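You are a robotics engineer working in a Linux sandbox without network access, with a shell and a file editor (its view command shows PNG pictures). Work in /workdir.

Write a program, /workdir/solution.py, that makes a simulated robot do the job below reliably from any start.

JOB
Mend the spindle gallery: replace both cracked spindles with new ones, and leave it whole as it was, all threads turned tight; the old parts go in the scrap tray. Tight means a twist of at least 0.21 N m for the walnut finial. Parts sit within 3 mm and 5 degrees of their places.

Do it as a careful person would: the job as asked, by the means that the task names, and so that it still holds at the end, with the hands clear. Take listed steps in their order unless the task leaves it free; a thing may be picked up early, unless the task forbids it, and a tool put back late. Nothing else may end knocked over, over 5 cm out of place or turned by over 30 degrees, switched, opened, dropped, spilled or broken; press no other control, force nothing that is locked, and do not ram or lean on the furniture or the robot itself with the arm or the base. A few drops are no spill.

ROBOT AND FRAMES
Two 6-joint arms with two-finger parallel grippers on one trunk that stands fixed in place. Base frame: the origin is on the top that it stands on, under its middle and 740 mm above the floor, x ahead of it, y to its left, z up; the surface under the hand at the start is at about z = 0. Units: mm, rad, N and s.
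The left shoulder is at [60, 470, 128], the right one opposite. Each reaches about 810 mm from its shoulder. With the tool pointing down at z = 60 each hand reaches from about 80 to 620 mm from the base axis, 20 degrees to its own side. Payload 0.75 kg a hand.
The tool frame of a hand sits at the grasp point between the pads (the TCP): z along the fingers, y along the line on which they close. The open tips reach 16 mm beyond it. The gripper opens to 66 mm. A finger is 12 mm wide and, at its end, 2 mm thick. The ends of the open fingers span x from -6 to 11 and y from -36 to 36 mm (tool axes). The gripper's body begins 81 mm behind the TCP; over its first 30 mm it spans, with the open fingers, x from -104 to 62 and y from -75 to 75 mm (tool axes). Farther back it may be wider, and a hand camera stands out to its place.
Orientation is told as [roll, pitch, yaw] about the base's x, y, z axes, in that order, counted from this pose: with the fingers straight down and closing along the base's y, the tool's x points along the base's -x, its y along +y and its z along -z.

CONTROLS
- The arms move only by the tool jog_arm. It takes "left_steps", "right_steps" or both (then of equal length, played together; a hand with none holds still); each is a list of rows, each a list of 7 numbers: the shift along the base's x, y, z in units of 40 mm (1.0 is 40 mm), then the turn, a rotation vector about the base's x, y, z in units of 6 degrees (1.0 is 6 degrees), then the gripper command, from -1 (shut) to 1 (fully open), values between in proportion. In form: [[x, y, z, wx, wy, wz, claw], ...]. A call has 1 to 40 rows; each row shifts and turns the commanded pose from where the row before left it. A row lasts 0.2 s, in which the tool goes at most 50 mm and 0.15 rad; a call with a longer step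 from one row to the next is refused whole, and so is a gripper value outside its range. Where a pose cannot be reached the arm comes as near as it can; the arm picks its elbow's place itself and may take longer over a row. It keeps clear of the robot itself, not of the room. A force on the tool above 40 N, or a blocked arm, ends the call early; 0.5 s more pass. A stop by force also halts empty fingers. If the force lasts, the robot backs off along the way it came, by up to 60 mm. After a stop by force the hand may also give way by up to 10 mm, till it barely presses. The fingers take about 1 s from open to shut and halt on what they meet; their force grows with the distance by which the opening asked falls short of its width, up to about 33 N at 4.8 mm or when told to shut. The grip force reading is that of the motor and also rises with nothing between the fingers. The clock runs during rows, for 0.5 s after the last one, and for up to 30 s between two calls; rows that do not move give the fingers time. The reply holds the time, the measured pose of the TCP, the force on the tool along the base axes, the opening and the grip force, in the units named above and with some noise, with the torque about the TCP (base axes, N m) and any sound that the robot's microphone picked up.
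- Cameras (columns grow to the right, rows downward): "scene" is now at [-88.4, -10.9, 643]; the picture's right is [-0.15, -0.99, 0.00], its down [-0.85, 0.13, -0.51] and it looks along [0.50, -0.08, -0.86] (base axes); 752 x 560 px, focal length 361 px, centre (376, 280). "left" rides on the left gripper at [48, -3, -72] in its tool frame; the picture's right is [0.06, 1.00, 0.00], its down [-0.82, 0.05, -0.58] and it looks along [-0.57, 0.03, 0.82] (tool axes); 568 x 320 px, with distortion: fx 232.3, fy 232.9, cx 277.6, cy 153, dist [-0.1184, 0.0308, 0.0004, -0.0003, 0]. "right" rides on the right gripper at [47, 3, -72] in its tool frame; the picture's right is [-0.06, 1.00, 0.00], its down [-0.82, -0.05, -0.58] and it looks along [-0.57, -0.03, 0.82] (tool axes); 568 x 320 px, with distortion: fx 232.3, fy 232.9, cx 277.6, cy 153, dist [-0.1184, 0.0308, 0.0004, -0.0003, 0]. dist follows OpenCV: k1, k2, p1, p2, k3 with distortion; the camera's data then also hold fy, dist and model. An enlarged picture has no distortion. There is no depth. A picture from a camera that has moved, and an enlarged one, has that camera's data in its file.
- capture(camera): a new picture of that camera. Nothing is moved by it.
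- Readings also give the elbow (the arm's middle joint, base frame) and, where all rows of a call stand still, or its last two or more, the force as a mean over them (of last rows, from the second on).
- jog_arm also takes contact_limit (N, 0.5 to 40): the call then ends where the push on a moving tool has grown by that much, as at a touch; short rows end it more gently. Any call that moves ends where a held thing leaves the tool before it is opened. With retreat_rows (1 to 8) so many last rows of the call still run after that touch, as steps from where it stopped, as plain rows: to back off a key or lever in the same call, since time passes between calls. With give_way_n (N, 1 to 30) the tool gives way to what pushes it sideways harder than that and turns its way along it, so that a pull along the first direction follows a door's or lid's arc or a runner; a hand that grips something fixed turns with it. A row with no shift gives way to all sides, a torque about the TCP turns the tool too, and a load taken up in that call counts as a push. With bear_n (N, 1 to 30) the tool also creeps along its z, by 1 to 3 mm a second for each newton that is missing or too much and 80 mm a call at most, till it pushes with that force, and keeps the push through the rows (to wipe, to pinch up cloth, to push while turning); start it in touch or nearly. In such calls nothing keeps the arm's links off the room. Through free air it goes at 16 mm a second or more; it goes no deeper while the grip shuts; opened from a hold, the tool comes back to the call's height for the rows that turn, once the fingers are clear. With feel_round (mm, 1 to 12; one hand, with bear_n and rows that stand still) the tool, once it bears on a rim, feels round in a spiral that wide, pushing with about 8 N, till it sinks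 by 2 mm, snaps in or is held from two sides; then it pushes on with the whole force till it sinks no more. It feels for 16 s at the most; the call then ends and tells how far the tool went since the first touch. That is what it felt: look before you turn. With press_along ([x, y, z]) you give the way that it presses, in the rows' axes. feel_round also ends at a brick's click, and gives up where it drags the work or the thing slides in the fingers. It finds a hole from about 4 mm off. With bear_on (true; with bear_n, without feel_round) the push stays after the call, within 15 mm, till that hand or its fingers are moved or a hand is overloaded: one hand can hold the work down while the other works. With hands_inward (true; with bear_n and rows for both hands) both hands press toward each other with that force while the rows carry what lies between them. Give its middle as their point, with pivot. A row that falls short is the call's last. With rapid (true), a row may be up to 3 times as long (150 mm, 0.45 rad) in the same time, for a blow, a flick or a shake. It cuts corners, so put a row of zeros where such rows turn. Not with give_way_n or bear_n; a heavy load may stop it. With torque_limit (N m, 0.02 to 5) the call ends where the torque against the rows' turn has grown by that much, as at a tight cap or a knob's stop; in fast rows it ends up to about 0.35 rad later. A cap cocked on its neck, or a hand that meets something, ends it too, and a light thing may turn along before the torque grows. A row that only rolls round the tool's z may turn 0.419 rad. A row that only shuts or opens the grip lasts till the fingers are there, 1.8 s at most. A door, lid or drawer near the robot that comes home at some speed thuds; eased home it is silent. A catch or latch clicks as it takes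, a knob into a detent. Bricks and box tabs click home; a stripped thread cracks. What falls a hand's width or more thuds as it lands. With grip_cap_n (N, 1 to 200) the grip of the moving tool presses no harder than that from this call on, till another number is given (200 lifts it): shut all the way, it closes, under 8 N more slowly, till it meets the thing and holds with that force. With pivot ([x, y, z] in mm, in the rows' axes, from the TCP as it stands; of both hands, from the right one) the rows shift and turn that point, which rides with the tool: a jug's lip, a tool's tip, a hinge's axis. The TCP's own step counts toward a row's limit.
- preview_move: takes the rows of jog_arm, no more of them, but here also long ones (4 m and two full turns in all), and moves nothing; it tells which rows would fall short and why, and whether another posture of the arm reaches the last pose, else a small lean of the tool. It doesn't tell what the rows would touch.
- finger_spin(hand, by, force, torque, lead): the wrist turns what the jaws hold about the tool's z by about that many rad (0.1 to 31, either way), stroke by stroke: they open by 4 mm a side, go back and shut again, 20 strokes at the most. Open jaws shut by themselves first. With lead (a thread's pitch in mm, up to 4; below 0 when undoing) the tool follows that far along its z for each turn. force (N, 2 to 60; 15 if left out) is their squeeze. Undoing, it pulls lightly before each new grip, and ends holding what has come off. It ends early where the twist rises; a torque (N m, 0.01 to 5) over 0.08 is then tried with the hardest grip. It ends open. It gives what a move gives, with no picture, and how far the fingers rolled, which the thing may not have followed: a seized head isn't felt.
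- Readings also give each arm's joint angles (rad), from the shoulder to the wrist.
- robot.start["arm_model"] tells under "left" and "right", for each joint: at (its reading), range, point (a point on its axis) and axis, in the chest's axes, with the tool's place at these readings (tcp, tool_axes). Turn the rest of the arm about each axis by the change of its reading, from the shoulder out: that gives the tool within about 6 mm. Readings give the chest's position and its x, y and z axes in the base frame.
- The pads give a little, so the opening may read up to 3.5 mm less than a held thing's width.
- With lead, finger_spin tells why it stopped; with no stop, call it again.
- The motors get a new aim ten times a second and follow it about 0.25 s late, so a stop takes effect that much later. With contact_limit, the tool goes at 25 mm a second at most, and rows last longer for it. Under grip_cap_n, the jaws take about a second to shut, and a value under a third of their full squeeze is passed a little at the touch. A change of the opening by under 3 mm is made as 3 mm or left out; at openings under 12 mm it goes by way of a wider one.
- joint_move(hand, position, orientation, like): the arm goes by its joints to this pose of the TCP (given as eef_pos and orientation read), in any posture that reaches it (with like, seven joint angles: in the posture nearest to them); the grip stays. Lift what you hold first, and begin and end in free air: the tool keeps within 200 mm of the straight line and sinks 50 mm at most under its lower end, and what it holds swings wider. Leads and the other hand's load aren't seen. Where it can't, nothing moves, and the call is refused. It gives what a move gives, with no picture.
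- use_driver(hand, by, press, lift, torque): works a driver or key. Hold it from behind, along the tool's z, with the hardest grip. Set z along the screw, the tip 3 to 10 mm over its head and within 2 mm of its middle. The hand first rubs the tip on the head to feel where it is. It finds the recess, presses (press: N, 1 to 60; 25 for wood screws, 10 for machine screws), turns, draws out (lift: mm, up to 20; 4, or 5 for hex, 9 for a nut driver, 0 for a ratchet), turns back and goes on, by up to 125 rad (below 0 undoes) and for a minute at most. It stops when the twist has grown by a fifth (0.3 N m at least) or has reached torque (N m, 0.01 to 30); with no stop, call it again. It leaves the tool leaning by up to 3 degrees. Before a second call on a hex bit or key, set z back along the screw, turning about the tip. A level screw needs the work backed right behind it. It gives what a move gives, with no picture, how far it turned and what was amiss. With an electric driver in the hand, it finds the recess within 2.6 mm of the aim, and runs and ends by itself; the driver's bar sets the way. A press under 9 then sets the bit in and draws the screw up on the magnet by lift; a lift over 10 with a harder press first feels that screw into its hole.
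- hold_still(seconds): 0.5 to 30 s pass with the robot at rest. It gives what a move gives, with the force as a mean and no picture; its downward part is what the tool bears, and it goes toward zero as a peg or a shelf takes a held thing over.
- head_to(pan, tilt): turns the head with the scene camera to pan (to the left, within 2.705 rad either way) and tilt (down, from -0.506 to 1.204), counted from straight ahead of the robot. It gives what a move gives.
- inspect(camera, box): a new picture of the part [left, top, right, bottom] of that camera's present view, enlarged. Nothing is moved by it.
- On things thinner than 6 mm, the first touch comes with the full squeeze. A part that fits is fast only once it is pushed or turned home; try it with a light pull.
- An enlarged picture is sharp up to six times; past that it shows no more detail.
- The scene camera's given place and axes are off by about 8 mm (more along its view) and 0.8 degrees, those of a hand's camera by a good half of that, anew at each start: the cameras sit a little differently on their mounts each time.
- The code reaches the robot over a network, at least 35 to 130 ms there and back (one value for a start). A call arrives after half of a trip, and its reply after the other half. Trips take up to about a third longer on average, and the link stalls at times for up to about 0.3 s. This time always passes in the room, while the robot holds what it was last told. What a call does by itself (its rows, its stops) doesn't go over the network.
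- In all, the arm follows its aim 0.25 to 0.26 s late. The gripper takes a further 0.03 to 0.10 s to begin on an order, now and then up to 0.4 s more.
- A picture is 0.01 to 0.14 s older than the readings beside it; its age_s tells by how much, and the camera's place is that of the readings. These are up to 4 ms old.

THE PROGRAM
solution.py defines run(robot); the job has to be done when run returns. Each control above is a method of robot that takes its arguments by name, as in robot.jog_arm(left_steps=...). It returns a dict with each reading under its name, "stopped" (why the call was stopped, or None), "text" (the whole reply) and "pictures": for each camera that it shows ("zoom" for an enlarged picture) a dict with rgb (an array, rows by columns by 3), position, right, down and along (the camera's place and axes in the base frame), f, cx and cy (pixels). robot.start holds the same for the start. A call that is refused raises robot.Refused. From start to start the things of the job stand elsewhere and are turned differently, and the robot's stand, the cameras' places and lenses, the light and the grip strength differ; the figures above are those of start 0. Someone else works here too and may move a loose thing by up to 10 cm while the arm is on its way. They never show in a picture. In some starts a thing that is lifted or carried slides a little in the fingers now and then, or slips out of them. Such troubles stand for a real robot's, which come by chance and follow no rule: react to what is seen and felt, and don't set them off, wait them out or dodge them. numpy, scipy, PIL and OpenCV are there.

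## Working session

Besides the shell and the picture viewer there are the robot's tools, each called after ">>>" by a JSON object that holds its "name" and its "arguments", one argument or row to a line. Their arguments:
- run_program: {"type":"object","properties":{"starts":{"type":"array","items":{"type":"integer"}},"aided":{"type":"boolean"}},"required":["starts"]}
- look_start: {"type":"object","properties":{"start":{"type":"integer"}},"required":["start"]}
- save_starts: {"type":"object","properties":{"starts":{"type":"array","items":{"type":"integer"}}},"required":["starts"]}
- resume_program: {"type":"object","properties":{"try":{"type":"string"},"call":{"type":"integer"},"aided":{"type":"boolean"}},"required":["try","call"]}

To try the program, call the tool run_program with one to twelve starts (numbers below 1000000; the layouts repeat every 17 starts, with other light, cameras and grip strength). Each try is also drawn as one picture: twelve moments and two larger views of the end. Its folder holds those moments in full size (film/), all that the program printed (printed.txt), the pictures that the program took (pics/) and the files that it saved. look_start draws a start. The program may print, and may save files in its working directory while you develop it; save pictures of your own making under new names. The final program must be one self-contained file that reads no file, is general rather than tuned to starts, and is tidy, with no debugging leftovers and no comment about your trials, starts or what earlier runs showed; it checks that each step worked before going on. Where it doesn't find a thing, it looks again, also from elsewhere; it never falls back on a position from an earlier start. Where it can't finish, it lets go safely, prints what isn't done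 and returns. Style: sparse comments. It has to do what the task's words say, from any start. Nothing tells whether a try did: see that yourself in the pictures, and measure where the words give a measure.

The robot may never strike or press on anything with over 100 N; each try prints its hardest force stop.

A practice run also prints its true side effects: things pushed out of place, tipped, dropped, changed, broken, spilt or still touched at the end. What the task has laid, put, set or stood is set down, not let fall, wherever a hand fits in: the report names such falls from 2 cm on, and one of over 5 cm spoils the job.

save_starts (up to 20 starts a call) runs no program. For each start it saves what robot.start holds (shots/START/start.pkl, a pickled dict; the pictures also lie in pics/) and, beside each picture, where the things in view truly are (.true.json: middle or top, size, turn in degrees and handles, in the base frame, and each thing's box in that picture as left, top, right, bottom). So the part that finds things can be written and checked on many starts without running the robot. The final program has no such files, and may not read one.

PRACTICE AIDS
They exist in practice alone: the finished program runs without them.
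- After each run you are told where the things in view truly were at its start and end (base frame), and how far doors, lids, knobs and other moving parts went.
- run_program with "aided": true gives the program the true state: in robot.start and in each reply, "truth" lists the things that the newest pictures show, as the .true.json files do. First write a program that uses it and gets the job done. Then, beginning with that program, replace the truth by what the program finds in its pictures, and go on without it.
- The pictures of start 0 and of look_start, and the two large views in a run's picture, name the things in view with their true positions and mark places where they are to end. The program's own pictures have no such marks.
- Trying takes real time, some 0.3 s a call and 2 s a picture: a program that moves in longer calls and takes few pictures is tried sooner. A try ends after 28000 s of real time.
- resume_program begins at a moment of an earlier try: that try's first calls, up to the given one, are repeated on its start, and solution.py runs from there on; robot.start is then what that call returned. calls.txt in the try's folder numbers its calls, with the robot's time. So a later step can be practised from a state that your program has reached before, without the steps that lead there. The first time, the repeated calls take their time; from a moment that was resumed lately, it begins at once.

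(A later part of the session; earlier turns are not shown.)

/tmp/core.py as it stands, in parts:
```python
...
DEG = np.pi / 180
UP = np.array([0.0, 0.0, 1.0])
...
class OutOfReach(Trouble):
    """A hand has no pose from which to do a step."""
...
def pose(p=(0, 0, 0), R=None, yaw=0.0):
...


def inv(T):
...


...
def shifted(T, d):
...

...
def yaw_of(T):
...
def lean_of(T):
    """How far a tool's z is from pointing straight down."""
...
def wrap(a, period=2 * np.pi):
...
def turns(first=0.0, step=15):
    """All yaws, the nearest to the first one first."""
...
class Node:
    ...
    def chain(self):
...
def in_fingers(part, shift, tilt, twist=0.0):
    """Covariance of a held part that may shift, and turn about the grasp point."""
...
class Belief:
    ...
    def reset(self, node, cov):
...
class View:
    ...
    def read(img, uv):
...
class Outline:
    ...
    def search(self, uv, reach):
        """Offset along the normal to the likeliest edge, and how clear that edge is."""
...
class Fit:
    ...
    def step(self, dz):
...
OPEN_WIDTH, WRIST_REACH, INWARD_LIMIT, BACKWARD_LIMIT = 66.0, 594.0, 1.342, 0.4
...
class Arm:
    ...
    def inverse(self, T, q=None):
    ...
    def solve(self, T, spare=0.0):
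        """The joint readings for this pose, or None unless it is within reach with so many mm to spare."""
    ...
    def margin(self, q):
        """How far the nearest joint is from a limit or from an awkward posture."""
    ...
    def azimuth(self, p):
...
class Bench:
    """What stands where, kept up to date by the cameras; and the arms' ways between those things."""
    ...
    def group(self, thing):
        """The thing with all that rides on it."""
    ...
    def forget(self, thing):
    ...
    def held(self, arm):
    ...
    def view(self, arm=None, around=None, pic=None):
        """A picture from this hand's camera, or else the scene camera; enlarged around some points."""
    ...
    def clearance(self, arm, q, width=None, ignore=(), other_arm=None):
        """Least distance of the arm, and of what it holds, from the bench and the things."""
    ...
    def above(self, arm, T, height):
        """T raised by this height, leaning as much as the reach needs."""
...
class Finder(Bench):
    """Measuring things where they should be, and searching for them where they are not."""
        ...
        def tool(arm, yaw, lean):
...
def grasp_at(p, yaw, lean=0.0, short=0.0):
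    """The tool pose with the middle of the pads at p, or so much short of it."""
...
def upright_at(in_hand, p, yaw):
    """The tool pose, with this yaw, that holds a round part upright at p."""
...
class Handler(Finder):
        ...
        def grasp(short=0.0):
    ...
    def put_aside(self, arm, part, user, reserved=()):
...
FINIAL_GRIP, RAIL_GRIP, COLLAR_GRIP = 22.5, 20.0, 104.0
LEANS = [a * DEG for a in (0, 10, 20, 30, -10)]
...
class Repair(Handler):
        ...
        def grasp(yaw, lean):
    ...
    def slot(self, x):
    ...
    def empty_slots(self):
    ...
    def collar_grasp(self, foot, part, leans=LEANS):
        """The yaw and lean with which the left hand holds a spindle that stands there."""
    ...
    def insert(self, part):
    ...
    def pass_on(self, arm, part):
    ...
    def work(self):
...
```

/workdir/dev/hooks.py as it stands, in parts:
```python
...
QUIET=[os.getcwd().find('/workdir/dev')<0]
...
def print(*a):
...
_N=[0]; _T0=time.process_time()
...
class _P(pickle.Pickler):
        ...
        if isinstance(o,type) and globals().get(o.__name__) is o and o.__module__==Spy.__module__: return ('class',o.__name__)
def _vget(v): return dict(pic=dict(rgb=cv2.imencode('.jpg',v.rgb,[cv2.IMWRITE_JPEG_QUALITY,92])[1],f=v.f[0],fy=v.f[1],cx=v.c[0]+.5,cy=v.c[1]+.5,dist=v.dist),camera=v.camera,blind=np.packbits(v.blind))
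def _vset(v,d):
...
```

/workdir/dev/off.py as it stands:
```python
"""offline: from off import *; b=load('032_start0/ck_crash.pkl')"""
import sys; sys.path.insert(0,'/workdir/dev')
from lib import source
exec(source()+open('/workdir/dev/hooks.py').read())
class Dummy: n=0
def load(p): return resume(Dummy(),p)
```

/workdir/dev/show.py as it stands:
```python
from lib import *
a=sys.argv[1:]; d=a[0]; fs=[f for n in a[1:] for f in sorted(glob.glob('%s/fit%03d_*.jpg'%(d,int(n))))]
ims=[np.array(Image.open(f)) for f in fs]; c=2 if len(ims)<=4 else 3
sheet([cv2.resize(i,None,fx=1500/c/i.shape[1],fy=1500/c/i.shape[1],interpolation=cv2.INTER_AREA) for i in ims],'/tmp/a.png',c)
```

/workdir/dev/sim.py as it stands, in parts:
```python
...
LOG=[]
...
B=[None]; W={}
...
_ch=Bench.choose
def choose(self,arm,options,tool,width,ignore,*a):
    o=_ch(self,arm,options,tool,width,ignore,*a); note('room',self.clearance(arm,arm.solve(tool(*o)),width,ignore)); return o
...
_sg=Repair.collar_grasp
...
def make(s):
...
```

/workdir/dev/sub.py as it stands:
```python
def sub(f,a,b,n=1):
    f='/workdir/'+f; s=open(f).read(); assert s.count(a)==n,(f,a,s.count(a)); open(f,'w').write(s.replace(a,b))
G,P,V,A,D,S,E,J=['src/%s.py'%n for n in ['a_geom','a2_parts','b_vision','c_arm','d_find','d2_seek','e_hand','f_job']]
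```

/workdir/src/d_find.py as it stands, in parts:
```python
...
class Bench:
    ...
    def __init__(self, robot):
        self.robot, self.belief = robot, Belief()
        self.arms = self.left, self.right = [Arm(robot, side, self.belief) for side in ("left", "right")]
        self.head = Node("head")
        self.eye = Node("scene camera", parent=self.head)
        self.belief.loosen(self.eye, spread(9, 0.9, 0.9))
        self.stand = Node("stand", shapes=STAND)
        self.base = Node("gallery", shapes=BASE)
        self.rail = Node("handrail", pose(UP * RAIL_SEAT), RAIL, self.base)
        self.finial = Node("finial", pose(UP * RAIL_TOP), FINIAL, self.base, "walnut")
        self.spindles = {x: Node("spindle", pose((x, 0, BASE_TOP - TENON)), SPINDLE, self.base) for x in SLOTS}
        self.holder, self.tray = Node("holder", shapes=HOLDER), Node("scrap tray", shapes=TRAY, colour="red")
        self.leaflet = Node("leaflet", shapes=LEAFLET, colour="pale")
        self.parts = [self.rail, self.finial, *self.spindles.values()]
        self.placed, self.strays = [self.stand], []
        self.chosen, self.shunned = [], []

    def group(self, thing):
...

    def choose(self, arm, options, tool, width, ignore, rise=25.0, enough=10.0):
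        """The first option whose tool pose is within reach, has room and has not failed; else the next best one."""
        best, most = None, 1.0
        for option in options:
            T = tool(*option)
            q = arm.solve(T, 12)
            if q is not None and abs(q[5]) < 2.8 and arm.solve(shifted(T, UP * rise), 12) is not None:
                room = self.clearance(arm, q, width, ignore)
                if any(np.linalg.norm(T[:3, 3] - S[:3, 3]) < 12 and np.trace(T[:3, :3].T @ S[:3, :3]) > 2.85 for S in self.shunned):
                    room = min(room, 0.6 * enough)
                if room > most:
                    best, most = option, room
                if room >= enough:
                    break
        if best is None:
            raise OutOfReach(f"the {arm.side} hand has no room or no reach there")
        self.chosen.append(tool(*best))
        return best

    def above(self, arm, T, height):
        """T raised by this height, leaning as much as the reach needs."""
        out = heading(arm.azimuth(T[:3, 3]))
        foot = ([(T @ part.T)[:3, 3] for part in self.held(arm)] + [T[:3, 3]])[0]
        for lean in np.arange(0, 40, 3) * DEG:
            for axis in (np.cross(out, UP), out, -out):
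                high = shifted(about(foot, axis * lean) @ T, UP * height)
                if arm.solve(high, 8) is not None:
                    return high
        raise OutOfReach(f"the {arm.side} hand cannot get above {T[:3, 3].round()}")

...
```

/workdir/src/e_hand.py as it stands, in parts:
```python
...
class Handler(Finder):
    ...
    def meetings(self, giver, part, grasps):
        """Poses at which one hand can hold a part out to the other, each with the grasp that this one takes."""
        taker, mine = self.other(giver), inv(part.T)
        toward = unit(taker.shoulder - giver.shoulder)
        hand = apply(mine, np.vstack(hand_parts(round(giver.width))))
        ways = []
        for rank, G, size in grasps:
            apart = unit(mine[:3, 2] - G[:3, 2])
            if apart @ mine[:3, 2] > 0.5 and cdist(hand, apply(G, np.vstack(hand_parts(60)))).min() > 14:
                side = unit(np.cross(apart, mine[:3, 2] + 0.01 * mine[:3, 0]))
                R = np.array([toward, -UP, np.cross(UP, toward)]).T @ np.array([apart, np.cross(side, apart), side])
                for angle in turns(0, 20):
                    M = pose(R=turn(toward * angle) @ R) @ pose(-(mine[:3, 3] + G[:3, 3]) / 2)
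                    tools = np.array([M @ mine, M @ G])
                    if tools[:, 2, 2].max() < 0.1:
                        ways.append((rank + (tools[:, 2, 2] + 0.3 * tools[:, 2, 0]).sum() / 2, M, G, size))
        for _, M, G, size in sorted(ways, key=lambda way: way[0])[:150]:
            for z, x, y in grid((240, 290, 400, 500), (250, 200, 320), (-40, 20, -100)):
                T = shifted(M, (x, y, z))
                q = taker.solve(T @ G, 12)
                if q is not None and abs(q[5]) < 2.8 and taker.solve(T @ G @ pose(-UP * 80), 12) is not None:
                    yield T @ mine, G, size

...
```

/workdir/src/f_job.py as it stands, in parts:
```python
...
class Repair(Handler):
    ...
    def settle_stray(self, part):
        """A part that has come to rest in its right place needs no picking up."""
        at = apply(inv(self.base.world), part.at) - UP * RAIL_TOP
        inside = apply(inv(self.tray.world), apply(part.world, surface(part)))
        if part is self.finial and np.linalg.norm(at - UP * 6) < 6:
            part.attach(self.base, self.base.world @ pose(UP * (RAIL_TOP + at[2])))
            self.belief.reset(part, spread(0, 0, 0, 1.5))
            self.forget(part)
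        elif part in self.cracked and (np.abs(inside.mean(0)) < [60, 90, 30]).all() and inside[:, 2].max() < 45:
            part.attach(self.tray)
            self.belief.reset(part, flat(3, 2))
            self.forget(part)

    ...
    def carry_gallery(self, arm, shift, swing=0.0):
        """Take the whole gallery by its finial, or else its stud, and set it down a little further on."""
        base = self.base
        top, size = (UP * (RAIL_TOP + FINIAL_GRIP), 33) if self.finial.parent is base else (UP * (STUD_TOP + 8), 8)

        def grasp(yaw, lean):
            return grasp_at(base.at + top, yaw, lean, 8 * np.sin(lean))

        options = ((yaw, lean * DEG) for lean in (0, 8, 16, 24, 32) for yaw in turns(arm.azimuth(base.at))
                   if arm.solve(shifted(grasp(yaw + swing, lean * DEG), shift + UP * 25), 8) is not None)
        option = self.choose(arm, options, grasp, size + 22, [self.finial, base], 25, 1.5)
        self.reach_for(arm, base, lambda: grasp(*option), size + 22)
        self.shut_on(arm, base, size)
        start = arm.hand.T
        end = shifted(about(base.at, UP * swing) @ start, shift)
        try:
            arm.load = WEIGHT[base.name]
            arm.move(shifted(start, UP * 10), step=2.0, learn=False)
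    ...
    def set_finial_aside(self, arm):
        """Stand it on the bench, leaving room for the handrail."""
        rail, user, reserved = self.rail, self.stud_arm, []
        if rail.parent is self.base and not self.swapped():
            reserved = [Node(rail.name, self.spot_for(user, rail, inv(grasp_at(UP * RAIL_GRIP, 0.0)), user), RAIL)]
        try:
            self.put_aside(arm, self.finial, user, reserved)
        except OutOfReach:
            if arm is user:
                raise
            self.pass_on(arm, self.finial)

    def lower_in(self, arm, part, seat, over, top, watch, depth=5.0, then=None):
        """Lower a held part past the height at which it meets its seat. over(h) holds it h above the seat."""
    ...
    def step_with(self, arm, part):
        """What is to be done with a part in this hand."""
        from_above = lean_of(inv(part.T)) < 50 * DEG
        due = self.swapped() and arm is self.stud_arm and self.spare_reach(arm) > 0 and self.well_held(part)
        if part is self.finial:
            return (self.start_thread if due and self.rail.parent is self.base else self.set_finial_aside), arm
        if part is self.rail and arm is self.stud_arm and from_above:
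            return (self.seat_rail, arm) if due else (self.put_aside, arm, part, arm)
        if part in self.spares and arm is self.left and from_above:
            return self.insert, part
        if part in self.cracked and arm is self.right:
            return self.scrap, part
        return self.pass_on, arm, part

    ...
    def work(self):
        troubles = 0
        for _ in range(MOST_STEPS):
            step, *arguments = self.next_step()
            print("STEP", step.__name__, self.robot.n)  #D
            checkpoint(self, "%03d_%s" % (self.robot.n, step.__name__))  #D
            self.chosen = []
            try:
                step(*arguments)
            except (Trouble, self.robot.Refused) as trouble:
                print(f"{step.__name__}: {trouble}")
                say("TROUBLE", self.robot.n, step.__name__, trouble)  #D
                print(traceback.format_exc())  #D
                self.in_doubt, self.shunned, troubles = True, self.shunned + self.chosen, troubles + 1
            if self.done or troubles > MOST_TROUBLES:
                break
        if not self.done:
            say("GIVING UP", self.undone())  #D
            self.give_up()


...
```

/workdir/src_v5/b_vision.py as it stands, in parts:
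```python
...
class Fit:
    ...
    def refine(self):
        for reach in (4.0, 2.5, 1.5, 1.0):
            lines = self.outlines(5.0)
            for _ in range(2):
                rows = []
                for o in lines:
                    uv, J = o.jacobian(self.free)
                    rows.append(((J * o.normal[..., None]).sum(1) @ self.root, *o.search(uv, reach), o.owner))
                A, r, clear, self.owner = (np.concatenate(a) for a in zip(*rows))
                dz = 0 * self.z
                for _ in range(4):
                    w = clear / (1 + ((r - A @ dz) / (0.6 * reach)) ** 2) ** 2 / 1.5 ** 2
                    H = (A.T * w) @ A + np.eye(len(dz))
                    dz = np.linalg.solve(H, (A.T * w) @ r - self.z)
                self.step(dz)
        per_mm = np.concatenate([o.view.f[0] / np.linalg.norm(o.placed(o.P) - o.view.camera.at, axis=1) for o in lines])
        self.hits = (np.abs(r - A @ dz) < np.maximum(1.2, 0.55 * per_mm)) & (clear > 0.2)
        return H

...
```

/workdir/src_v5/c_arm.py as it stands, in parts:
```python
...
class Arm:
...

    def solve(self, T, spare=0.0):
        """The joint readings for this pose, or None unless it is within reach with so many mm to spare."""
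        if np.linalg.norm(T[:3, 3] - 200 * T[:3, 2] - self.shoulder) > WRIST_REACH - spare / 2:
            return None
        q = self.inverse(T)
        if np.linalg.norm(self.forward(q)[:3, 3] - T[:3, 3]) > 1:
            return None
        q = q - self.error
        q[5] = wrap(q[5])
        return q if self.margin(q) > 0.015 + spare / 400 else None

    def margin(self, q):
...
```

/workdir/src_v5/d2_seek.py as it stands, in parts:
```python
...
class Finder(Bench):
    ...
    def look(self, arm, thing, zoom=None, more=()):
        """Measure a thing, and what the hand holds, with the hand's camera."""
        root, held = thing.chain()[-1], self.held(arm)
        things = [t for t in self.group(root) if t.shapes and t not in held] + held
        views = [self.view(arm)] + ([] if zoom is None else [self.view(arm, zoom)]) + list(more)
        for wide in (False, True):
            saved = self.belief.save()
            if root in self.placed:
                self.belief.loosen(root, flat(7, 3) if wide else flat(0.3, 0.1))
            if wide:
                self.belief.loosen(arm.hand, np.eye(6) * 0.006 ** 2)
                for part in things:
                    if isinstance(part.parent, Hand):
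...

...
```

```bash
cd /workdir; g(){ grep -v "File\|\^\^\|Traceback\|CHECKPOINT\|TRUE\|agree\|^$\|  fit\|~~~" runs/$1/log.txt; }; g 053_start3002 | grep -B25 -A14 "TROUBLE 237" | cut -c1-170; echo =====; g 053_start3005 | grep -B22 -A30 "TROUBLE 378" | cut -c1-250
```

```text
   miss [ 0.17 -0.56 -0.33] [ 0.17 -0.56 -0.33]
STEP put_aside 133
   spot [ 410. -330.    0.] -90.00000000000001
   down [ 411.34 -328.98    0.64]
STEP find_cracked 148
   warmth [0.89 0.91 0.53 0.94 0.57 0.93]
STEP pull 150
   miss [-0.48 -0.5   2.77] [-0.43 -0.41  0.11]
   miss [-0.21 -0.47 -0.13] [-0.21 -0.47 -0.13]
STEP pass_on 166
   meet [249.9  -22.79 256.98] [ 0.   -0.77 -0.64] [ 0.    0.77 -0.64] [-6.5  -3.75 56.5 ] [ 0.87  0.5  -0.  ]
   miss [-1.98 -1.44  0.01] [ 0.3  -0.33 -0.51]
STEP scrap 181
   down [-20.36  -0.    14.16]
STEP pull 190
   miss [-0.29 -0.28  1.25] [-0.29 -0.28  1.25]
STEP pass_on 201
   meet [250.01 -21.05 255.61] [-0.   -0.71 -0.7 ] [-0.    0.71 -0.7 ] [-5.3 -5.3 56.5] [ 0.71  0.71 -0.  ]
   miss [-1.06 -0.55 -0.48] [-1.06 -0.55 -0.48]
STEP scrap 215
   down [20.61 -0.63 15.97]
STEP take_spare 224
   miss [ 0.45 -1.48  1.  ] [ 0.08 -0.59 -0.46]
STEP insert 237
insert: the left hand has no room or no reach there
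TROUBLE 237 insert the left hand has no room or no reach there
    step(*arguments)
    yaw, = self.choose(arm, self.aslant_first([(y,) for y in turns(arm.azimuth(self.slot(x)), 5)]),
                       lambda y: upright_at(part.T, self.slot(x), y), 36, [part], 30, 8)
    raise OutOfReach(f"the {arm.side} hand has no room or no reach there")
<run_path>.OutOfReach: the left hand has no room or no reach there
STEP take_stock 237
STEP insert 244
insert: the left hand has no room or no reach there
TROUBLE 244 insert the left hand has no room or no reach there
    step(*arguments)
    yaw, = self.choose(arm, self.aslant_first([(y,) for y in turns(arm.azimuth(self.slot(x)), 5)]),
                       lambda y: upright_at(part.T, self.slot(x), y), 36, [part], 30, 8)
    raise OutOfReach(f"the {arm.side} hand has no room or no reach there")
<run_path>.OutOfReach: the left hand has no room or no reach there
=====
   down [19.22  1.1  17.15]
STEP take_spare 202
   miss [ 1.67 -0.04 -0.03] [-0.43  0.47  0.97]
STEP insert 214
   lower spindle 10.0 0 [ 0.06 -0.33 12.47] [0.41 0.25 3.54] tilt 0.1
   home spindle [0.28 0.07 0.04] 0.1354073458182389
STEP take_spare 250
   miss [-0.67 -0.6   0.62] [ 0.03  0.62 -0.39]
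STEP insert 262
   lower spindle 10.0 0 [-0.29  0.59 13.1 ] [ 0.32 -0.18  5.97] tilt 0.3
   home spindle [0.11 0.16 0.01] 0.17055467632728913
STEP take_rail 297
   miss [-0.67  0.86  2.87] [ 0.33 -0.55  0.07]
   miss [ 0.43 -0.42  0.15] [ 0.43 -0.42  0.15]
   held handrail 0.1 [ 2.17  0.22 20.05]
STEP seat_rail 309
   held handrail 0.1 [ 2.46 -0.1  20.68]
   lower handrail 28.0 0 [-0.05  0.33 31.39] [-0.16 -0.26 22.7 ] tilt 0.4
   lower handrail 10.0 0 [ 2.08  0.43 17.54] [ 3.37  1.23 16.77] tilt 4.8
   lower handrail 10.0 1 [ 3.65 -1.04 17.48] [ 2.94 -1.11 17.3 ] tilt 0.6
 #378 jog_arm {} [211.5  65.3 154.1] F[ 0.1  0.9 -3.1] M[-0.07  0.05 -0.05] w28.2 g33 t822 | None | ["left hand out of reach, approached as far as the arm can: row 2 (row 2: the arm would meet the robot's body; short by 4.0 mm and 0.0 rad)"]
seat_rail: the left hand was stopped: out of reach
TROUBLE 378 seat_rail the left hand was stopped: out of reach
    step(*arguments)
    self.lower_in(arm, rail, UP * RAIL_SEAT, over, top, watch, 6)
    arm.home(shifted(over(top + 2.5), lead), 0.45)
    raise Trouble(f"the {self.side} hand was stopped: {stopped}")
<run_path>.Trouble: the left hand was stopped: out of reach
STEP take_stock 378
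   held handrail 23.4 [-3.18  0.03 -1.89]
STEP put_aside 385
put_aside: the left hand has no room or no reach there
TROUBLE 385 put_aside the left hand has no room or no reach there
    step(*arguments)
    spot = self.spot_for(arm, part, part.T, user, reserved)
    return self.choose(arm, [(spot,) for spot in spots], lambda spot: spot @ down @ inv(in_hand), 55, [part], 25, 15)[0]
    raise OutOfReach(f"the {arm.side} hand has no room or no reach there")
<run_path>.OutOfReach: the left hand has no room or no reach there
STEP take_stock 385
   held handrail 23.5 [-4.18  0.01 -1.77]
STEP put_aside 389
put_aside: the left hand has no room or no reach there
TROUBLE 389 put_aside the left hand has no room or no reach there
    step(*arguments)
    spot = self.spot_for(arm, part, part.T, user, reserved)
    return self.choose(arm, [(spot,) for spot in spots], lambda spot: spot @ down @ inv(in_hand), 55, [part], 25, 15)[0]
    raise OutOfReach(f"the {arm.side} hand has no room or no reach there")
<run_path>.OutOfReach: the left hand has no room or no reach there
STEP take_stock 389
   held handrail 23.6 [-5.11  0.05 -1.73]
STEP put_aside 393
put_aside: the left hand has no room or no reach there
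TROUBLE 393 put_aside the left hand has no room or no reach there
```

```bash
cd /workdir; grep -v "File\|\^\^\|Traceback\|CHECKPOINT\|TRUE\|agree\|^$\|~~~" runs/053_start3005/log.txt | awk '/STEP seat_rail 309/{p=1} /STEP put_aside 385/{p=0} p' | cut -c1-150 | grep -v "^    "; grep "carried\|^STEP" runs/053_start3005/log.txt | head -5; grep "stroke" runs/053_start3005/log.txt | cut -c1-70
```

```text
STEP seat_rail 309
  fit 83 ['left '] gallery 90/0.74 handrai 159/0.78 spindle 62/0.76 z 1.2
   held handrail 0.1 [ 2.46 -0.1  20.68]
  fit 84 ['left ', 'scenez'] gallery 166/0.96 handrai 227/0.64 spindle 96/0.91 z 0.9
  fit 85 ['left ', 'scenez'] gallery 160/0.96 handrai 218/0.62 spindle 71/0.87 z 0.3
   lower handrail 28.0 0 [-0.05  0.33 31.39] [-0.16 -0.26 22.7 ] tilt 0.4
  fit 86 ['left ', 'scenez'] gallery 153/0.96 handrai 214/0.61 spindle 66/0.93 z 0.7
  fit 87 ['left ', 'scenez'] gallery 153/0.94 handrai 217/0.63 spindle 73/0.86 z 0.6
  fit 88 ['left ', 'scenez'] gallery 153/0.96 handrai 137/0.39 spindle 64/0.85 z 0.8
  fit 89 ['left ', 'scenez'] gallery 157/0.96 handrai 218/0.63 spindle 91/0.88 z 1.0
  fit 90 ['left ', 'scenez'] gallery 150/0.97 handrai 151/0.45 spindle 76/0.87 z 2.5
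  fit 91 ['left ', 'scenez'] gallery 151/0.97 handrai 222/0.64 spindle 109/0.91 z 2.1
   lower handrail 10.0 0 [ 2.08  0.43 17.54] [ 3.37  1.23 16.77] tilt 4.8
  fit 92 ['left ', 'scenez'] gallery 138/0.97 handrai 88/0.26 spindle 72/0.88 z 0.9
  fit 93 ['left ', 'scenez'] gallery 142/0.97 handrai 225/0.66 spindle 106/0.85 z 1.2
  fit 94 ['left ', 'scenez'] gallery 130/0.98 handrai 88/0.27 spindle 63/0.86 z 2.6
  fit 95 ['left ', 'scenez'] gallery 136/0.99 handrai 234/0.71 spindle 140/0.88 z 1.5
  fit 96 ['left ', 'scenez'] gallery 16/0.13 handrai 23/0.07 spindle 25/0.60 z 2.0
  fit 97 ['left ', 'scenez'] gallery 114/0.98 handrai 181/0.57 spindle 113/0.84 z 3.2
  fit 98 ['left ', 'scenez'] gallery 112/0.98 handrai 175/0.55 spindle 108/0.91 z 0.6
   lower handrail 10.0 1 [ 3.65 -1.04 17.48] [ 2.94 -1.11 17.3 ] tilt 0.6
 #378 jog_arm {} [211.5  65.3 154.1] F[ 0.1  0.9 -3.1] M[-0.07  0.05 -0.05] w28.2 g33 t822 | None | ["left hand out of reach, approached as far as the
seat_rail: the left hand was stopped: out of reach
TROUBLE 378 seat_rail the left hand was stopped: out of reach
<run_path>.Trouble: the left hand was stopped: out of reach
STEP take_stock 378
  fit 99 ['scene'] gallery 165/0.97 spindle 307/0.89 z 0.7
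  fit 100 ['scene'] holder 147/0.99 z 0.3
  fit 101 ['scene'] scrap t 101/0.98 spindle 128/0.96 z 0.6
  fit 102 ['scene'] leaflet 246/0.96 z 0.1
  fit 103 ['scenez'] finial 64/1.00 z 0.2
  fit 104 ['left ', 'scenez'] handrai 383/0.80 z 2.4
   held handrail 23.4 [-3.18  0.03 -1.89]
STEP take_stock 0
STEP survey 5
STEP unscrew 10
STEP set_finial_aside 91
STEP take_rail 106
   stroke 0.18 [240.76  65.01  -0.  ] 18.0 [-0.25 -0.03 -0.09] -0.99
   stroke 1.27 [240.45  65.54  -0.  ] 18.0 [-0.19 -0.2  -0.07] -2.84
   stroke 2.38 [239.42  67.58  -0.  ] 19.1 [ 0.18 -0.05 -0.11] -2.84
   stroke 3.50 [239.16  67.7   -0.  ] 19.1 [-0.17 -0.15 -0.02] -2.85
   stroke 4.60 [238.99  67.74  -0.  ] 19.1 [-0.25 -0.13 -0.07] -2.85
   stroke 5.69 [239.08  67.9   -0.  ] 19.1 [-0.08 -0.17 -0.04] -2.84
   stroke 6.80 [238.96  67.75  -0.  ] 19.1 [ 0.29 -0.03 -0.09] -2.84
   stroke 7.90 [238.85  67.9   -0.  ] 19.1 [-0.19 -0.1  -0.03] -2.84
```

```bash
cd /workdir; python3 dev/show.py runs/053_start3005 85 87 91
```

```text
(no output)
```

View /tmp/a.png

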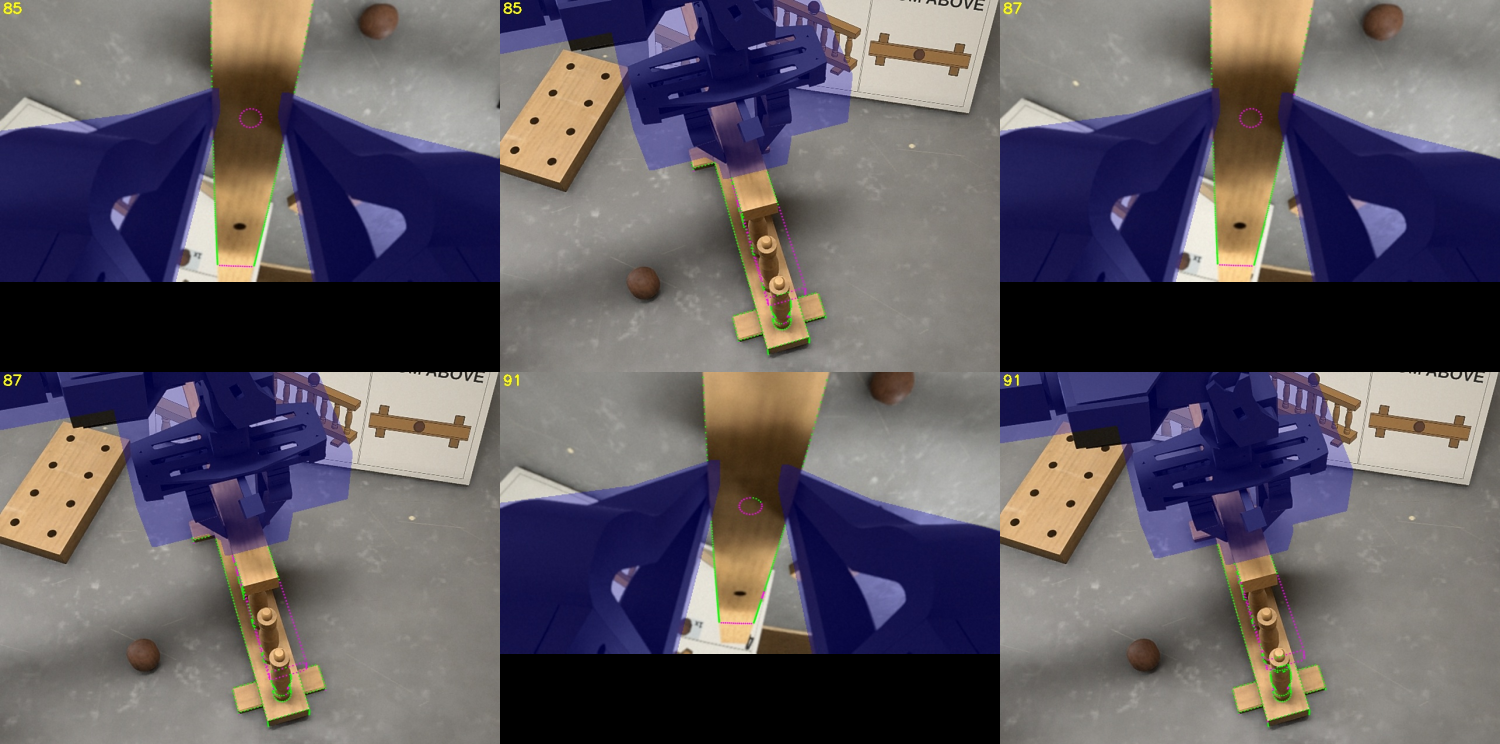

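```bash
cd /workdir; grep -v "File\|\^\^\|Traceback\|CHECKPOINT\|TRUE\|agree\|^$\|~~~" runs/053_start3005/log.txt | awk '/STEP take_rail 297/{p=1} /STEP seat_rail 309/{p=0} p' | cut -c1-150; python3 dev/show.py runs/053_start3005 79 80 81 82 83
```

```text
STEP take_rail 297
  fit 78 ['left '] handrai 110/0.96 z 1.0
  fit 79 ['left '] handrai 5/0.03 z 0.4
  fit 80 ['left '] handrai 210/0.89 z 1.8
  fit 81 ['left '] handrai 187/0.84 z 2.1
   miss [-0.67  0.86  2.87] [ 0.33 -0.55  0.07]
  fit 82 ['left '] handrai 193/0.84 z 0.5
   miss [ 0.43 -0.42  0.15] [ 0.43 -0.42  0.15]
   held handrail 0.1 [ 2.17  0.22 20.05]
```

View /tmp/a.png

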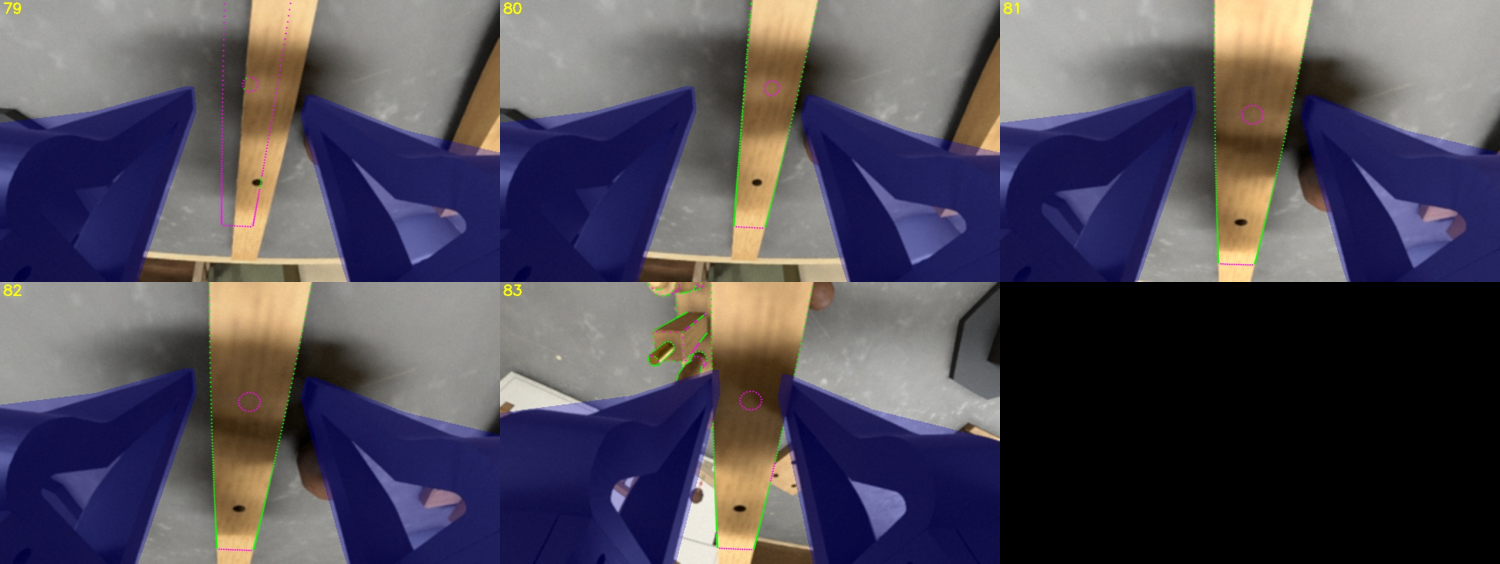

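```bash
cd /workdir; ls runs/053_start3002 | grep ck_2; cat > /tmp/t.py <<'E'
import sys; sys.path.insert(0,'/workdir/dev')
import os; os.chdir('/workdir/dev')
from off import *
b=load('053_start3002/ck_224_take_spare.pkl'); arm=b.left
part=next(s for s in b.spares if s.parent is b.holder); x=b.empty_slots()[0]; print(x,b.slot(x),part.at, b.base.at)
for lean in LEANS:
    r=[]
    for foot in (b.slot(x),part.at):
        try: y,l=b.collar_grasp(foot,part,[lean]); T=grasp_at(foot+UP*COLLAR_GRIP,y,l); r.append((round(y/DEG),round(b.clearance(arm,arm.solve(T),36,[part]),1),[s for s in (12,20,30,40,60) if arm.solve(shifted(T,UP*30),s) is not None][-1:]))
        except OutOfReach: r.append(None)
    print(round(lean/DEG),r)
b=load('053_start3002/ck_237_insert.pkl'); arm=b.left; part=b.held(arm)[0]; print(lean_of(inv(part.T))/DEG, inv(part.T)[:3,3])
for y in turns(arm.azimuth(b.slot(x)),15)[:7]:
    T=upright_at(part.T,b.slot(x),y); print(round(y/DEG),[s for s in (0,4,8,12,20) if arm.solve(shifted(T,UP*30),s) is not None], round(np.linalg.norm(T[:3,3]+30*UP-200*T[:3,2]-arm.shoulder),1), arm.inverse(T)-arm.error)
E
python3 /tmp/t.py; cat > /tmp/w.py <<'E'
import glob,re
for f in sorted(glob.glob('/workdir/runs/05[23]_start*/log.txt'))+sorted(glob.glob('/workdir/runs/049_start*/log.txt')):
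    L=[l.rstrip() for l in open(f)]; step=''; out=[]
    for i,l in enumerate(L):
        if l.startswith('STEP'): step=l.split()[1]
        if step in('take_stock','survey','find_cracked','check_result'): continue
        if l.startswith('  fit') and "z']" not in l[:24]:
            n=i+1
            if L[n].startswith('   agree'): n+=1
            if n<len(L) and L[n].startswith('  fit') and not L[i+1].startswith('   agree') and L[n+1].startswith('   agree'): out.append(step[:8]+l.split()[1])
    print(f.split('/')[3],out)
E
python3 /tmp/w.py
```

```text
ck_201_pass_on.pkl
ck_215_scrap.pkl
ck_224_take_spare.pkl
ck_237_insert.pkl
ck_237_take_stock.pkl
ck_244_insert.pkl
ck_244_take_stock.pkl
ck_249_insert.pkl
ck_249_take_stock.pkl
ck_254_insert.pkl
ck_254_take_stock.pkl
ck_259_insert.pkl
ck_259_take_stock.pkl
ck_264_insert.pkl
ck_264_take_stock.pkl
ck_269_insert.pkl
ck_269_take_stock.pkl
ck_274_insert.pkl
ck_274_take_stock.pkl
ck_279_insert.pkl
-42.0 [264.75 -68.13  20.  ] [149.69 191.94  12.  ] [279.46 -28.79   0.  ]
0 [None, (-72, np.float64(33.0), [30])]
10 [(-79, np.float64(11.5), [12]), (-72, np.float64(31.6), [30])]
20 [(-99, np.float64(11.9), [60]), (-72, np.float64(27.7), [30])]
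30 [(-119, np.float64(9.0), [60]), (-72, np.float64(22.3), [30])]
-10 [(81, np.float64(13.4), [12]), (-72, np.float64(34.0), [30])]
9.820686388499299 [  0.02  -3.02 103.98]
-69 [0, 4, 8] 589.0 [1.17 0.75 0.8  0.01 1.53 0.03]
-84 [0, 4, 8] 590.0 [ 1.16  0.75  0.78  0.05  1.54 -0.25]
-54 [0, 4, 8] 590.0 [ 1.19  0.75  0.78 -0.04  1.54  0.31]
-99 [0] 593.0 [ 1.14  0.77  0.75  0.1   1.58 -0.52]
-39 [0] 593.0 [ 1.2   0.77  0.75 -0.08  1.58  0.59]
-114 [] 597.8 [ 1.13  0.8   0.69  0.13  1.63 -0.79]
-24 [] 597.8 [ 1.21  0.8   0.69 -0.12  1.63  0.86]
052_start1 []
052_start2 []
052_start4 []
052_start6 []
052_start7 []
052_start9 []
053_start1016 []
053_start3001 []
053_start3002 []
053_start3003 []
053_start3004 []
053_start3005 ['take_rai79', 'seat_rai96']
053_start3006 []
053_start3007 []
053_start3008 []
053_start3009 []
053_start3010 []
053_start3011 []
049_start2007 []
049_start2010 []
049_start2012 []
049_start2039 []
```

```bash
cd /workdir; grep -n "solve(" src/*.py | cut -c1-190; cat > /tmp/e.py <<'E'
import sys; sys.path.insert(0,'/workdir/dev')
from sub import *
sub(A,'''    def solve(self, T, spare=0.0):
        """The joint readings for this pose, or None unless it is within reach with so many mm to spare."""
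        if np.linalg.norm(T[:3, 3] - 200 * T[:3, 2] - self.shoulder) > WRIST_REACH - spare / 2:
            return None
''','''    def stretch(self, T):
        return np.linalg.norm(T[:3, 3] - 200 * T[:3, 2] - self.shoulder)

    def solve(self, T):
        """The joint readings for this pose, or None if it is out of reach."""
        if self.stretch(T) > WRIST_REACH:
            return None
''')
sub(A,'''        return q if self.margin(q) > 0.015 + spare / 400 else None
''','''        return q if self.margin(q) > 0.015 else None

    def spare(self, T):
        """By about how many mm a pose is within reach."""
        q = self.solve(T)
        return 0.0 if q is None else min(2 * (WRIST_REACH - self.stretch(T)), 400 * (self.margin(q) - 0.015))
''')
s=open(D).read(); a=s.index('    def choose('); b=s.index('    def above(')
s=s[:a]+'''    def choose(self, arm, options, tool, width, ignore, rise=25.0, enough=10.0):
        """The first option whose tool pose is well within reach, has room and has not failed; else the next best."""
        best, best_score = None, 0.0
        for option in options:
            T = tool(*option)
            q = arm.solve(T)
            spare = 0.0 if q is None or abs(q[5]) > 2.8 else min(arm.spare(T), arm.spare(shifted(T, UP * rise)))
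            room = self.clearance(arm, q, width, ignore) if spare > max(4, 24 * best_score) else 0.0
            failed = any(np.linalg.norm(T[:3, 3] - S[:3, 3]) < 12 and np.trace(T[:3, :3].T @ S[:3, :3]) > 2.85 for S in self.shunned)
            score = min(room / enough, spare / 24, 1.0) * (0.5 if failed else 1.0)
            if room > 1 and score > best_score:
                best, best_score = option, score
            if best_score == 1:
                break
        if best is None:
            raise OutOfReach(f"the {arm.side} hand has no room or no reach there")
        self.chosen.append(tool(*best))
        return best

'''+s[b:]; open(D,'w').write(s)
sub(D,"if arm.solve(high, 8) is not None:","if arm.spare(high) > 8:")
sub(E,'''                q = taker.solve(T @ G, 12)
                if q is not None and abs(q[5]) < 2.8 and taker.solve(T @ G @ pose(-UP * 80), 12) is not None:
''','''                q = taker.solve(T @ G)
                if q is not None and abs(q[5]) < 2.8 and all(taker.spare(T @ G @ pose(-UP * d)) > 16 for d in (0, 80)):
''')
sub(J,"if arm.solve(shifted(grasp(yaw + swing, lean * DEG), shift + UP * 25), 8) is not None)","if arm.spare(shifted(grasp(yaw + swing, lean * DEG), shift + UP * 25)) > 8)")
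sub(J,'''        try:
            self.put_aside(arm, self.finial, user, reserved)
        except OutOfReach:
            if arm is user:
                raise
            self.pass_on(arm, self.finial)
''','''        self.put_aside(arm, self.finial, user, reserved)
''')
sub(J,'''        from_above = lean_of(inv(part.T)) < 50 * DEG
''','''        if self.badly_held is part:
            return self.pass_on, arm, part
        from_above = lean_of(inv(part.T)) < 50 * DEG
''')
sub(J,'''                self.in_doubt, self.shunned, troubles = True, self.shunned + self.chosen, troubles + 1
''','''                self.in_doubt, self.shunned, troubles = True, self.shunned + self.chosen, troubles + 1
                if isinstance(trouble, OutOfReach):
                    self.badly_held = next((part for arm in self.arms for part in self.held(arm)), None)
''')
sub(E,'''        self.forget(part)
        self.belief.reset(part, in_fingers(part, 1.0''','''        self.forget(part)
        self.badly_held = None
        self.belief.reset(part, in_fingers(part, 1.0''')
sub(D,'''        self.chosen, self.shunned = [], []
''','''        self.chosen, self.shunned, self.badly_held = [], [], None
''')
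sub(S,'''        root, held = thing.chain()[-1], self.held(arm)
        things = [t for t in self.group(root) if t.shapes and t not in held] + held
        views = [self.view(arm)] + ([] if zoom is None else [self.view(arm, zoom)]) + list(more)
''','''        views = [self.view(arm)] + ([] if zoom is None else [self.view(arm, zoom)]) + list(more)
        return self.measure(arm, thing, views)

    def measure(self, arm, thing, views):
        root, held = thing.chain()[-1], self.held(arm)
        things = [t for t in self.group(root) if t.shapes and t not in held] + held
''')
sub(V,'''                    rows.append(((J * o.normal[..., None]).sum(1) @ self.root, *o.search(uv, reach), o.owner))
                A, r, clear, self.owner = (np.concatenate(a) for a in zip(*rows))
''','''                    rows.append(((J * o.normal[..., None]).sum(1) @ self.root, *o.search(uv, reach), o.owner, o.D))
                A, r, clear, self.owner, self.tangents = (np.concatenate(a) for a in zip(*rows))
''')
E
python3 /tmp/e.py; cat >> dev/hooks.py <<'E'
Bench.badly_held=None
_measure=Finder.measure
def measure(self,arm,thing,views):
    if QUIET[0]:
        keep={k:getattr(self,k) for k in('first','plain','news','bare','whole')}; wh=[a.whole for a in self.arms]
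        for k in keep: setattr(self,k,None)
        for a in self.arms: a.whole=None
        with open('look_%03d.pkl'%(_N[0]+1),'wb') as f: _P(f).dump((self,arm,thing,views))
        vars(self).update(keep)
        for a,w in zip(self.arms,wh): a.whole=w
    return _measure(self,arm,thing,views)
Finder.measure=measure
E
sed -i "s/def _vget(v): return dict(pic=dict(rgb=cv2.imencode('.jpg',v.rgb,\[cv2.IMWRITE_JPEG_QUALITY,92\])/def _vget(v): return dict(pic=dict(rgb=cv2.imencode('.jpg',v.rgb,[cv2.IMWRITE_JPEG_QUALITY,97,cv2.IMWRITE_JPEG_SAMPLING_FACTOR,cv2.IMWRITE_JPEG_SAMPLING_FACTOR_444])/" dev/hooks.py; df -h /workdir | tail -1; du -sh runs; cd dev; (python3 sim.py 0 1 2 3 4 5 6 7 8 > /tmp/s1.txt &) ; python3 sim.py 9 10 11 12 13 14 15 16 > /tmp/s2.txt; sleep 20; cat /tmp/s1.txt /tmp/s2.txt | python3 -c "
import sys,re
for l in sys.stdin: print(l[:22], re.findall(r\"'(?:margin|reach|room|-lean|route|off)': \([^)]*\)\",l))" | tr -d "'\"" | cut -c1-230
```

```text
src/b_vision.py:343:                    dz = np.linalg.solve(H, (A.T * w) @ r - self.z)
src/c_arm.py:90:            d = np.linalg.solve(J.T @ J + 4 * np.eye(6), J.T @ e)
src/c_arm.py:94:    def solve(self, T, spare=0.0):
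src/d2_seek.py:73:            q = option[0].solve(tool(*option))
src/d_find.py:139:            q = arm.solve(T, 12)
src/d_find.py:140:            if q is not None and abs(q[5]) < 2.8 and arm.solve(shifted(T, UP * rise), 12) is not None:
src/d_find.py:160:                if arm.solve(high, 8) is not None:
src/d_find.py:190:        goal = arm.solve(T)
src/e_hand.py:115:                q = taker.solve(T @ G, 12)
src/e_hand.py:116:                if q is not None and abs(q[5]) < 2.8 and taker.solve(T @ G @ pose(-UP * 80), 12) is not None:
src/f_job.py:155:                   if arm.solve(shifted(grasp(yaw + swing, lean * DEG), shift + UP * 25), 8) is not None)
src/f_job.py:209:        q = arm.solve(T)
src/f_job.py:330:            q = arm.solve(upright_at(part.T, p, arm.azimuth(p)))
/dev/vda        252G  9.9G   72G  13% /
8.2G	runs
9 ok 19s right {margi [margin: (0.109, start_thread), reach: (5.759, pull), route: (0.633, pass_on), room: (6.886, pick_up), -lean: (-30.0, pull), off: (8.743, take_spare)]
10 ok 20s right {marg [margin: (0.058, take_spare), reach: (4.286, pull), route: (0.876, start_thread), room: (6.98, scrap), -lean: (-10.0, pull), off: (30.983, pull)]
11 ok 21s right {marg [margin: (0.055, start_thread), reach: (6.014, insert), route: (0.19, pass_on), room: (6.307, pick_up), -lean: (-20.0, pull), off: (17.002, pull)]
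12 ok 22s left {margi [margin: (0.086, scrap), reach: (4.758, pull), route: (0.201, start_thread), room: (6.981, scrap), -lean: (-0.0, pull), off: (36.883, take_spare)]
13 ok 16s left {margi [margin: (0.083, start_thread), reach: (34.581, insert), route: (0.76, take_rail), room: (6.979, scrap), -lean: (-10.0, pull), off: (28.408, pull)]
14 ok 19s left {room [room: (6.854, bring_within_reach), margin: (0.045, take_rail), reach: (6.566, insert), route: (0.149, insert), -lean: (-10.0, pull), off: (31.147, take_spare)]
15 ok 22s left {room [room: (6.981, scrap), margin: (0.076, put_aside), reach: (6.052, pull), route: (1.414, take_spare), -lean: (-20.0, pull), off: (31.304, pull)]
16 ok 19s left {margi [margin: (0.054, unscrew), reach: (5.575, insert), route: (0.422, take_rail), room: (7.22, scrap), -lean: (-10.0, pull), off: (38.615, pull)]
```

```bash
cd /workdir; cat /tmp/s1.txt | python3 -c "
import sys,re
for l in sys.stdin: print(l[:16], re.findall(r\"'(?:margin|room|-lean|off)': \([^)]*\)\",l))" | tr -d "'\"" | cut -c1-230; cp -r src /tmp/src_new; cp src_v5/*.py src/; cd dev; python3 sim.py 9 11 | python3 -c "
import sys,re
for l in sys.stdin: print(l[:16], re.findall(r\"'(?:margin|room|-lean|off)': \([^)]*\)\",l))" | tr -d "'\"" | cut -c1-230; cd ..; cp /tmp/src_new/*.py src/
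```

```text
Traceback (most recent call last):
  File "/workdir/dev/sim.py", line 4, in <module>
    exec(source()+open('/workdir/dev/hooks.py').read())
    ~~~~^^^^^^^^^^^^^^^^^^^^^^^^^^^^^^^^^^^^^^^^^^^^^^^
  File "<string>", line 2382, in <module>
AttributeError: type object 'Finder' has no attribute 'measure'
```

```bash
cd /workdir; sleep 30; cat /tmp/s1.txt | python3 -c "
import sys,re
for l in sys.stdin: print(l[:16], re.findall(r\"'(?:margin|room|-lean|off)': \([^)]*\)\",l))" | tr -d "'\"" | cut -c1-230; diff -rq src /tmp/src_new; cat > /tmp/t.py <<'E'
import sys
exec(open('/workdir/dev/sim.py').read().split("if __name__")[0])
def sg2(self,*a):
    r=_sg(self,*a); T=grasp_at(a[0]+UP*COLLAR_GRIP,*r); builtins.print('  ',[l for l in LOG if l.startswith('STEP')][-1].split()[1],a[0].round(),'yaw %.0f lean %.0f off %.0f'%(r[0]/DEG,r[1]/DEG,abs(wrap(r[0]-yaw_of(self.base.T),np.pi))/DEG),'spare %.0f room %.1f'%(self.left.spare(shifted(T,UP*30)),self.clearance(self.left,self.left.solve(T),36,[a[1]]))) if a[0][2]>15 else 0; return r
Repair.collar_grasp=sg2
for s in (9,11):
    b=B[0]=make(s); b.work()
E
cd dev; python3 /tmp/t.py
```

```text
0 ok 21s right { [margin: (0.082, pick_up), room: (7.223, scrap), -lean: (-20.0, pull), off: (16.446, take_spare)]
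1 ok 20s right { [margin: (0.08, set_finial_aside), room: (6.805, insert), -lean: (-20.0, pull), off: (22.362, pull)]
2 ok 21s left { [margin: (0.07, seat_rail), room: (6.98, scrap), -lean: (-10.0, pull), off: (34.07, take_spare)]
3 ok 25s left { [margin: (0.152, seat_rail), room: (6.98, scrap), -lean: (-0.0, pull), off: (28.065, take_spare)]
4 ok 21s left { [margin: (0.056, seat_rail), room: (6.988, scrap), -lean: (-0.0, pull), off: (35.123, pull)]
5 ok 18s left { [margin: (0.101, put_aside), room: (6.98, scrap), -lean: (-10.0, pull), off: (32.037, take_spare)]
6 ok 22s right { [margin: (0.069, seat_rail), room: (6.98, scrap), -lean: (-10.0, pull), off: (31.885, pull)]
7 ok 23s left { [room: (6.854, bring_within_reach), margin: (0.103, take_rail), -lean: (-0.0, pull), off: (31.756, take_spare)]
8 ok 22s left { [margin: (0.072, take_rail), room: (6.981, scrap), -lean: (-0.0, pull), off: (30.845, pull)]
   pull [268.  26.  20.] yaw -85 lean 0 off 34 spare 77 room 13.0
   pull [348. -71.  20.] yaw -42 lean 30 off 9 spare 69 room 9.0
   take_spare [268.  26.  20.] yaw -85 lean 0 off 34 spare 77 room 13.0
   take_spare [348. -71.  20.] yaw -42 lean 30 off 9 spare 69 room 9.0
   pull [224.  36.  20.] yaw -69 lean 0 off 42 spare 47 room 9.6
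   pull [180. -81.  20.] yaw -128 lean 20 off 17 spare 26 room 9.1
   take_spare [224.  36.  20.] yaw -69 lean 0 off 42 spare 47 room 9.6
   take_spare [180. -81.  20.] yaw -128 lean 20 off 17 spare 26 room 9.1
```

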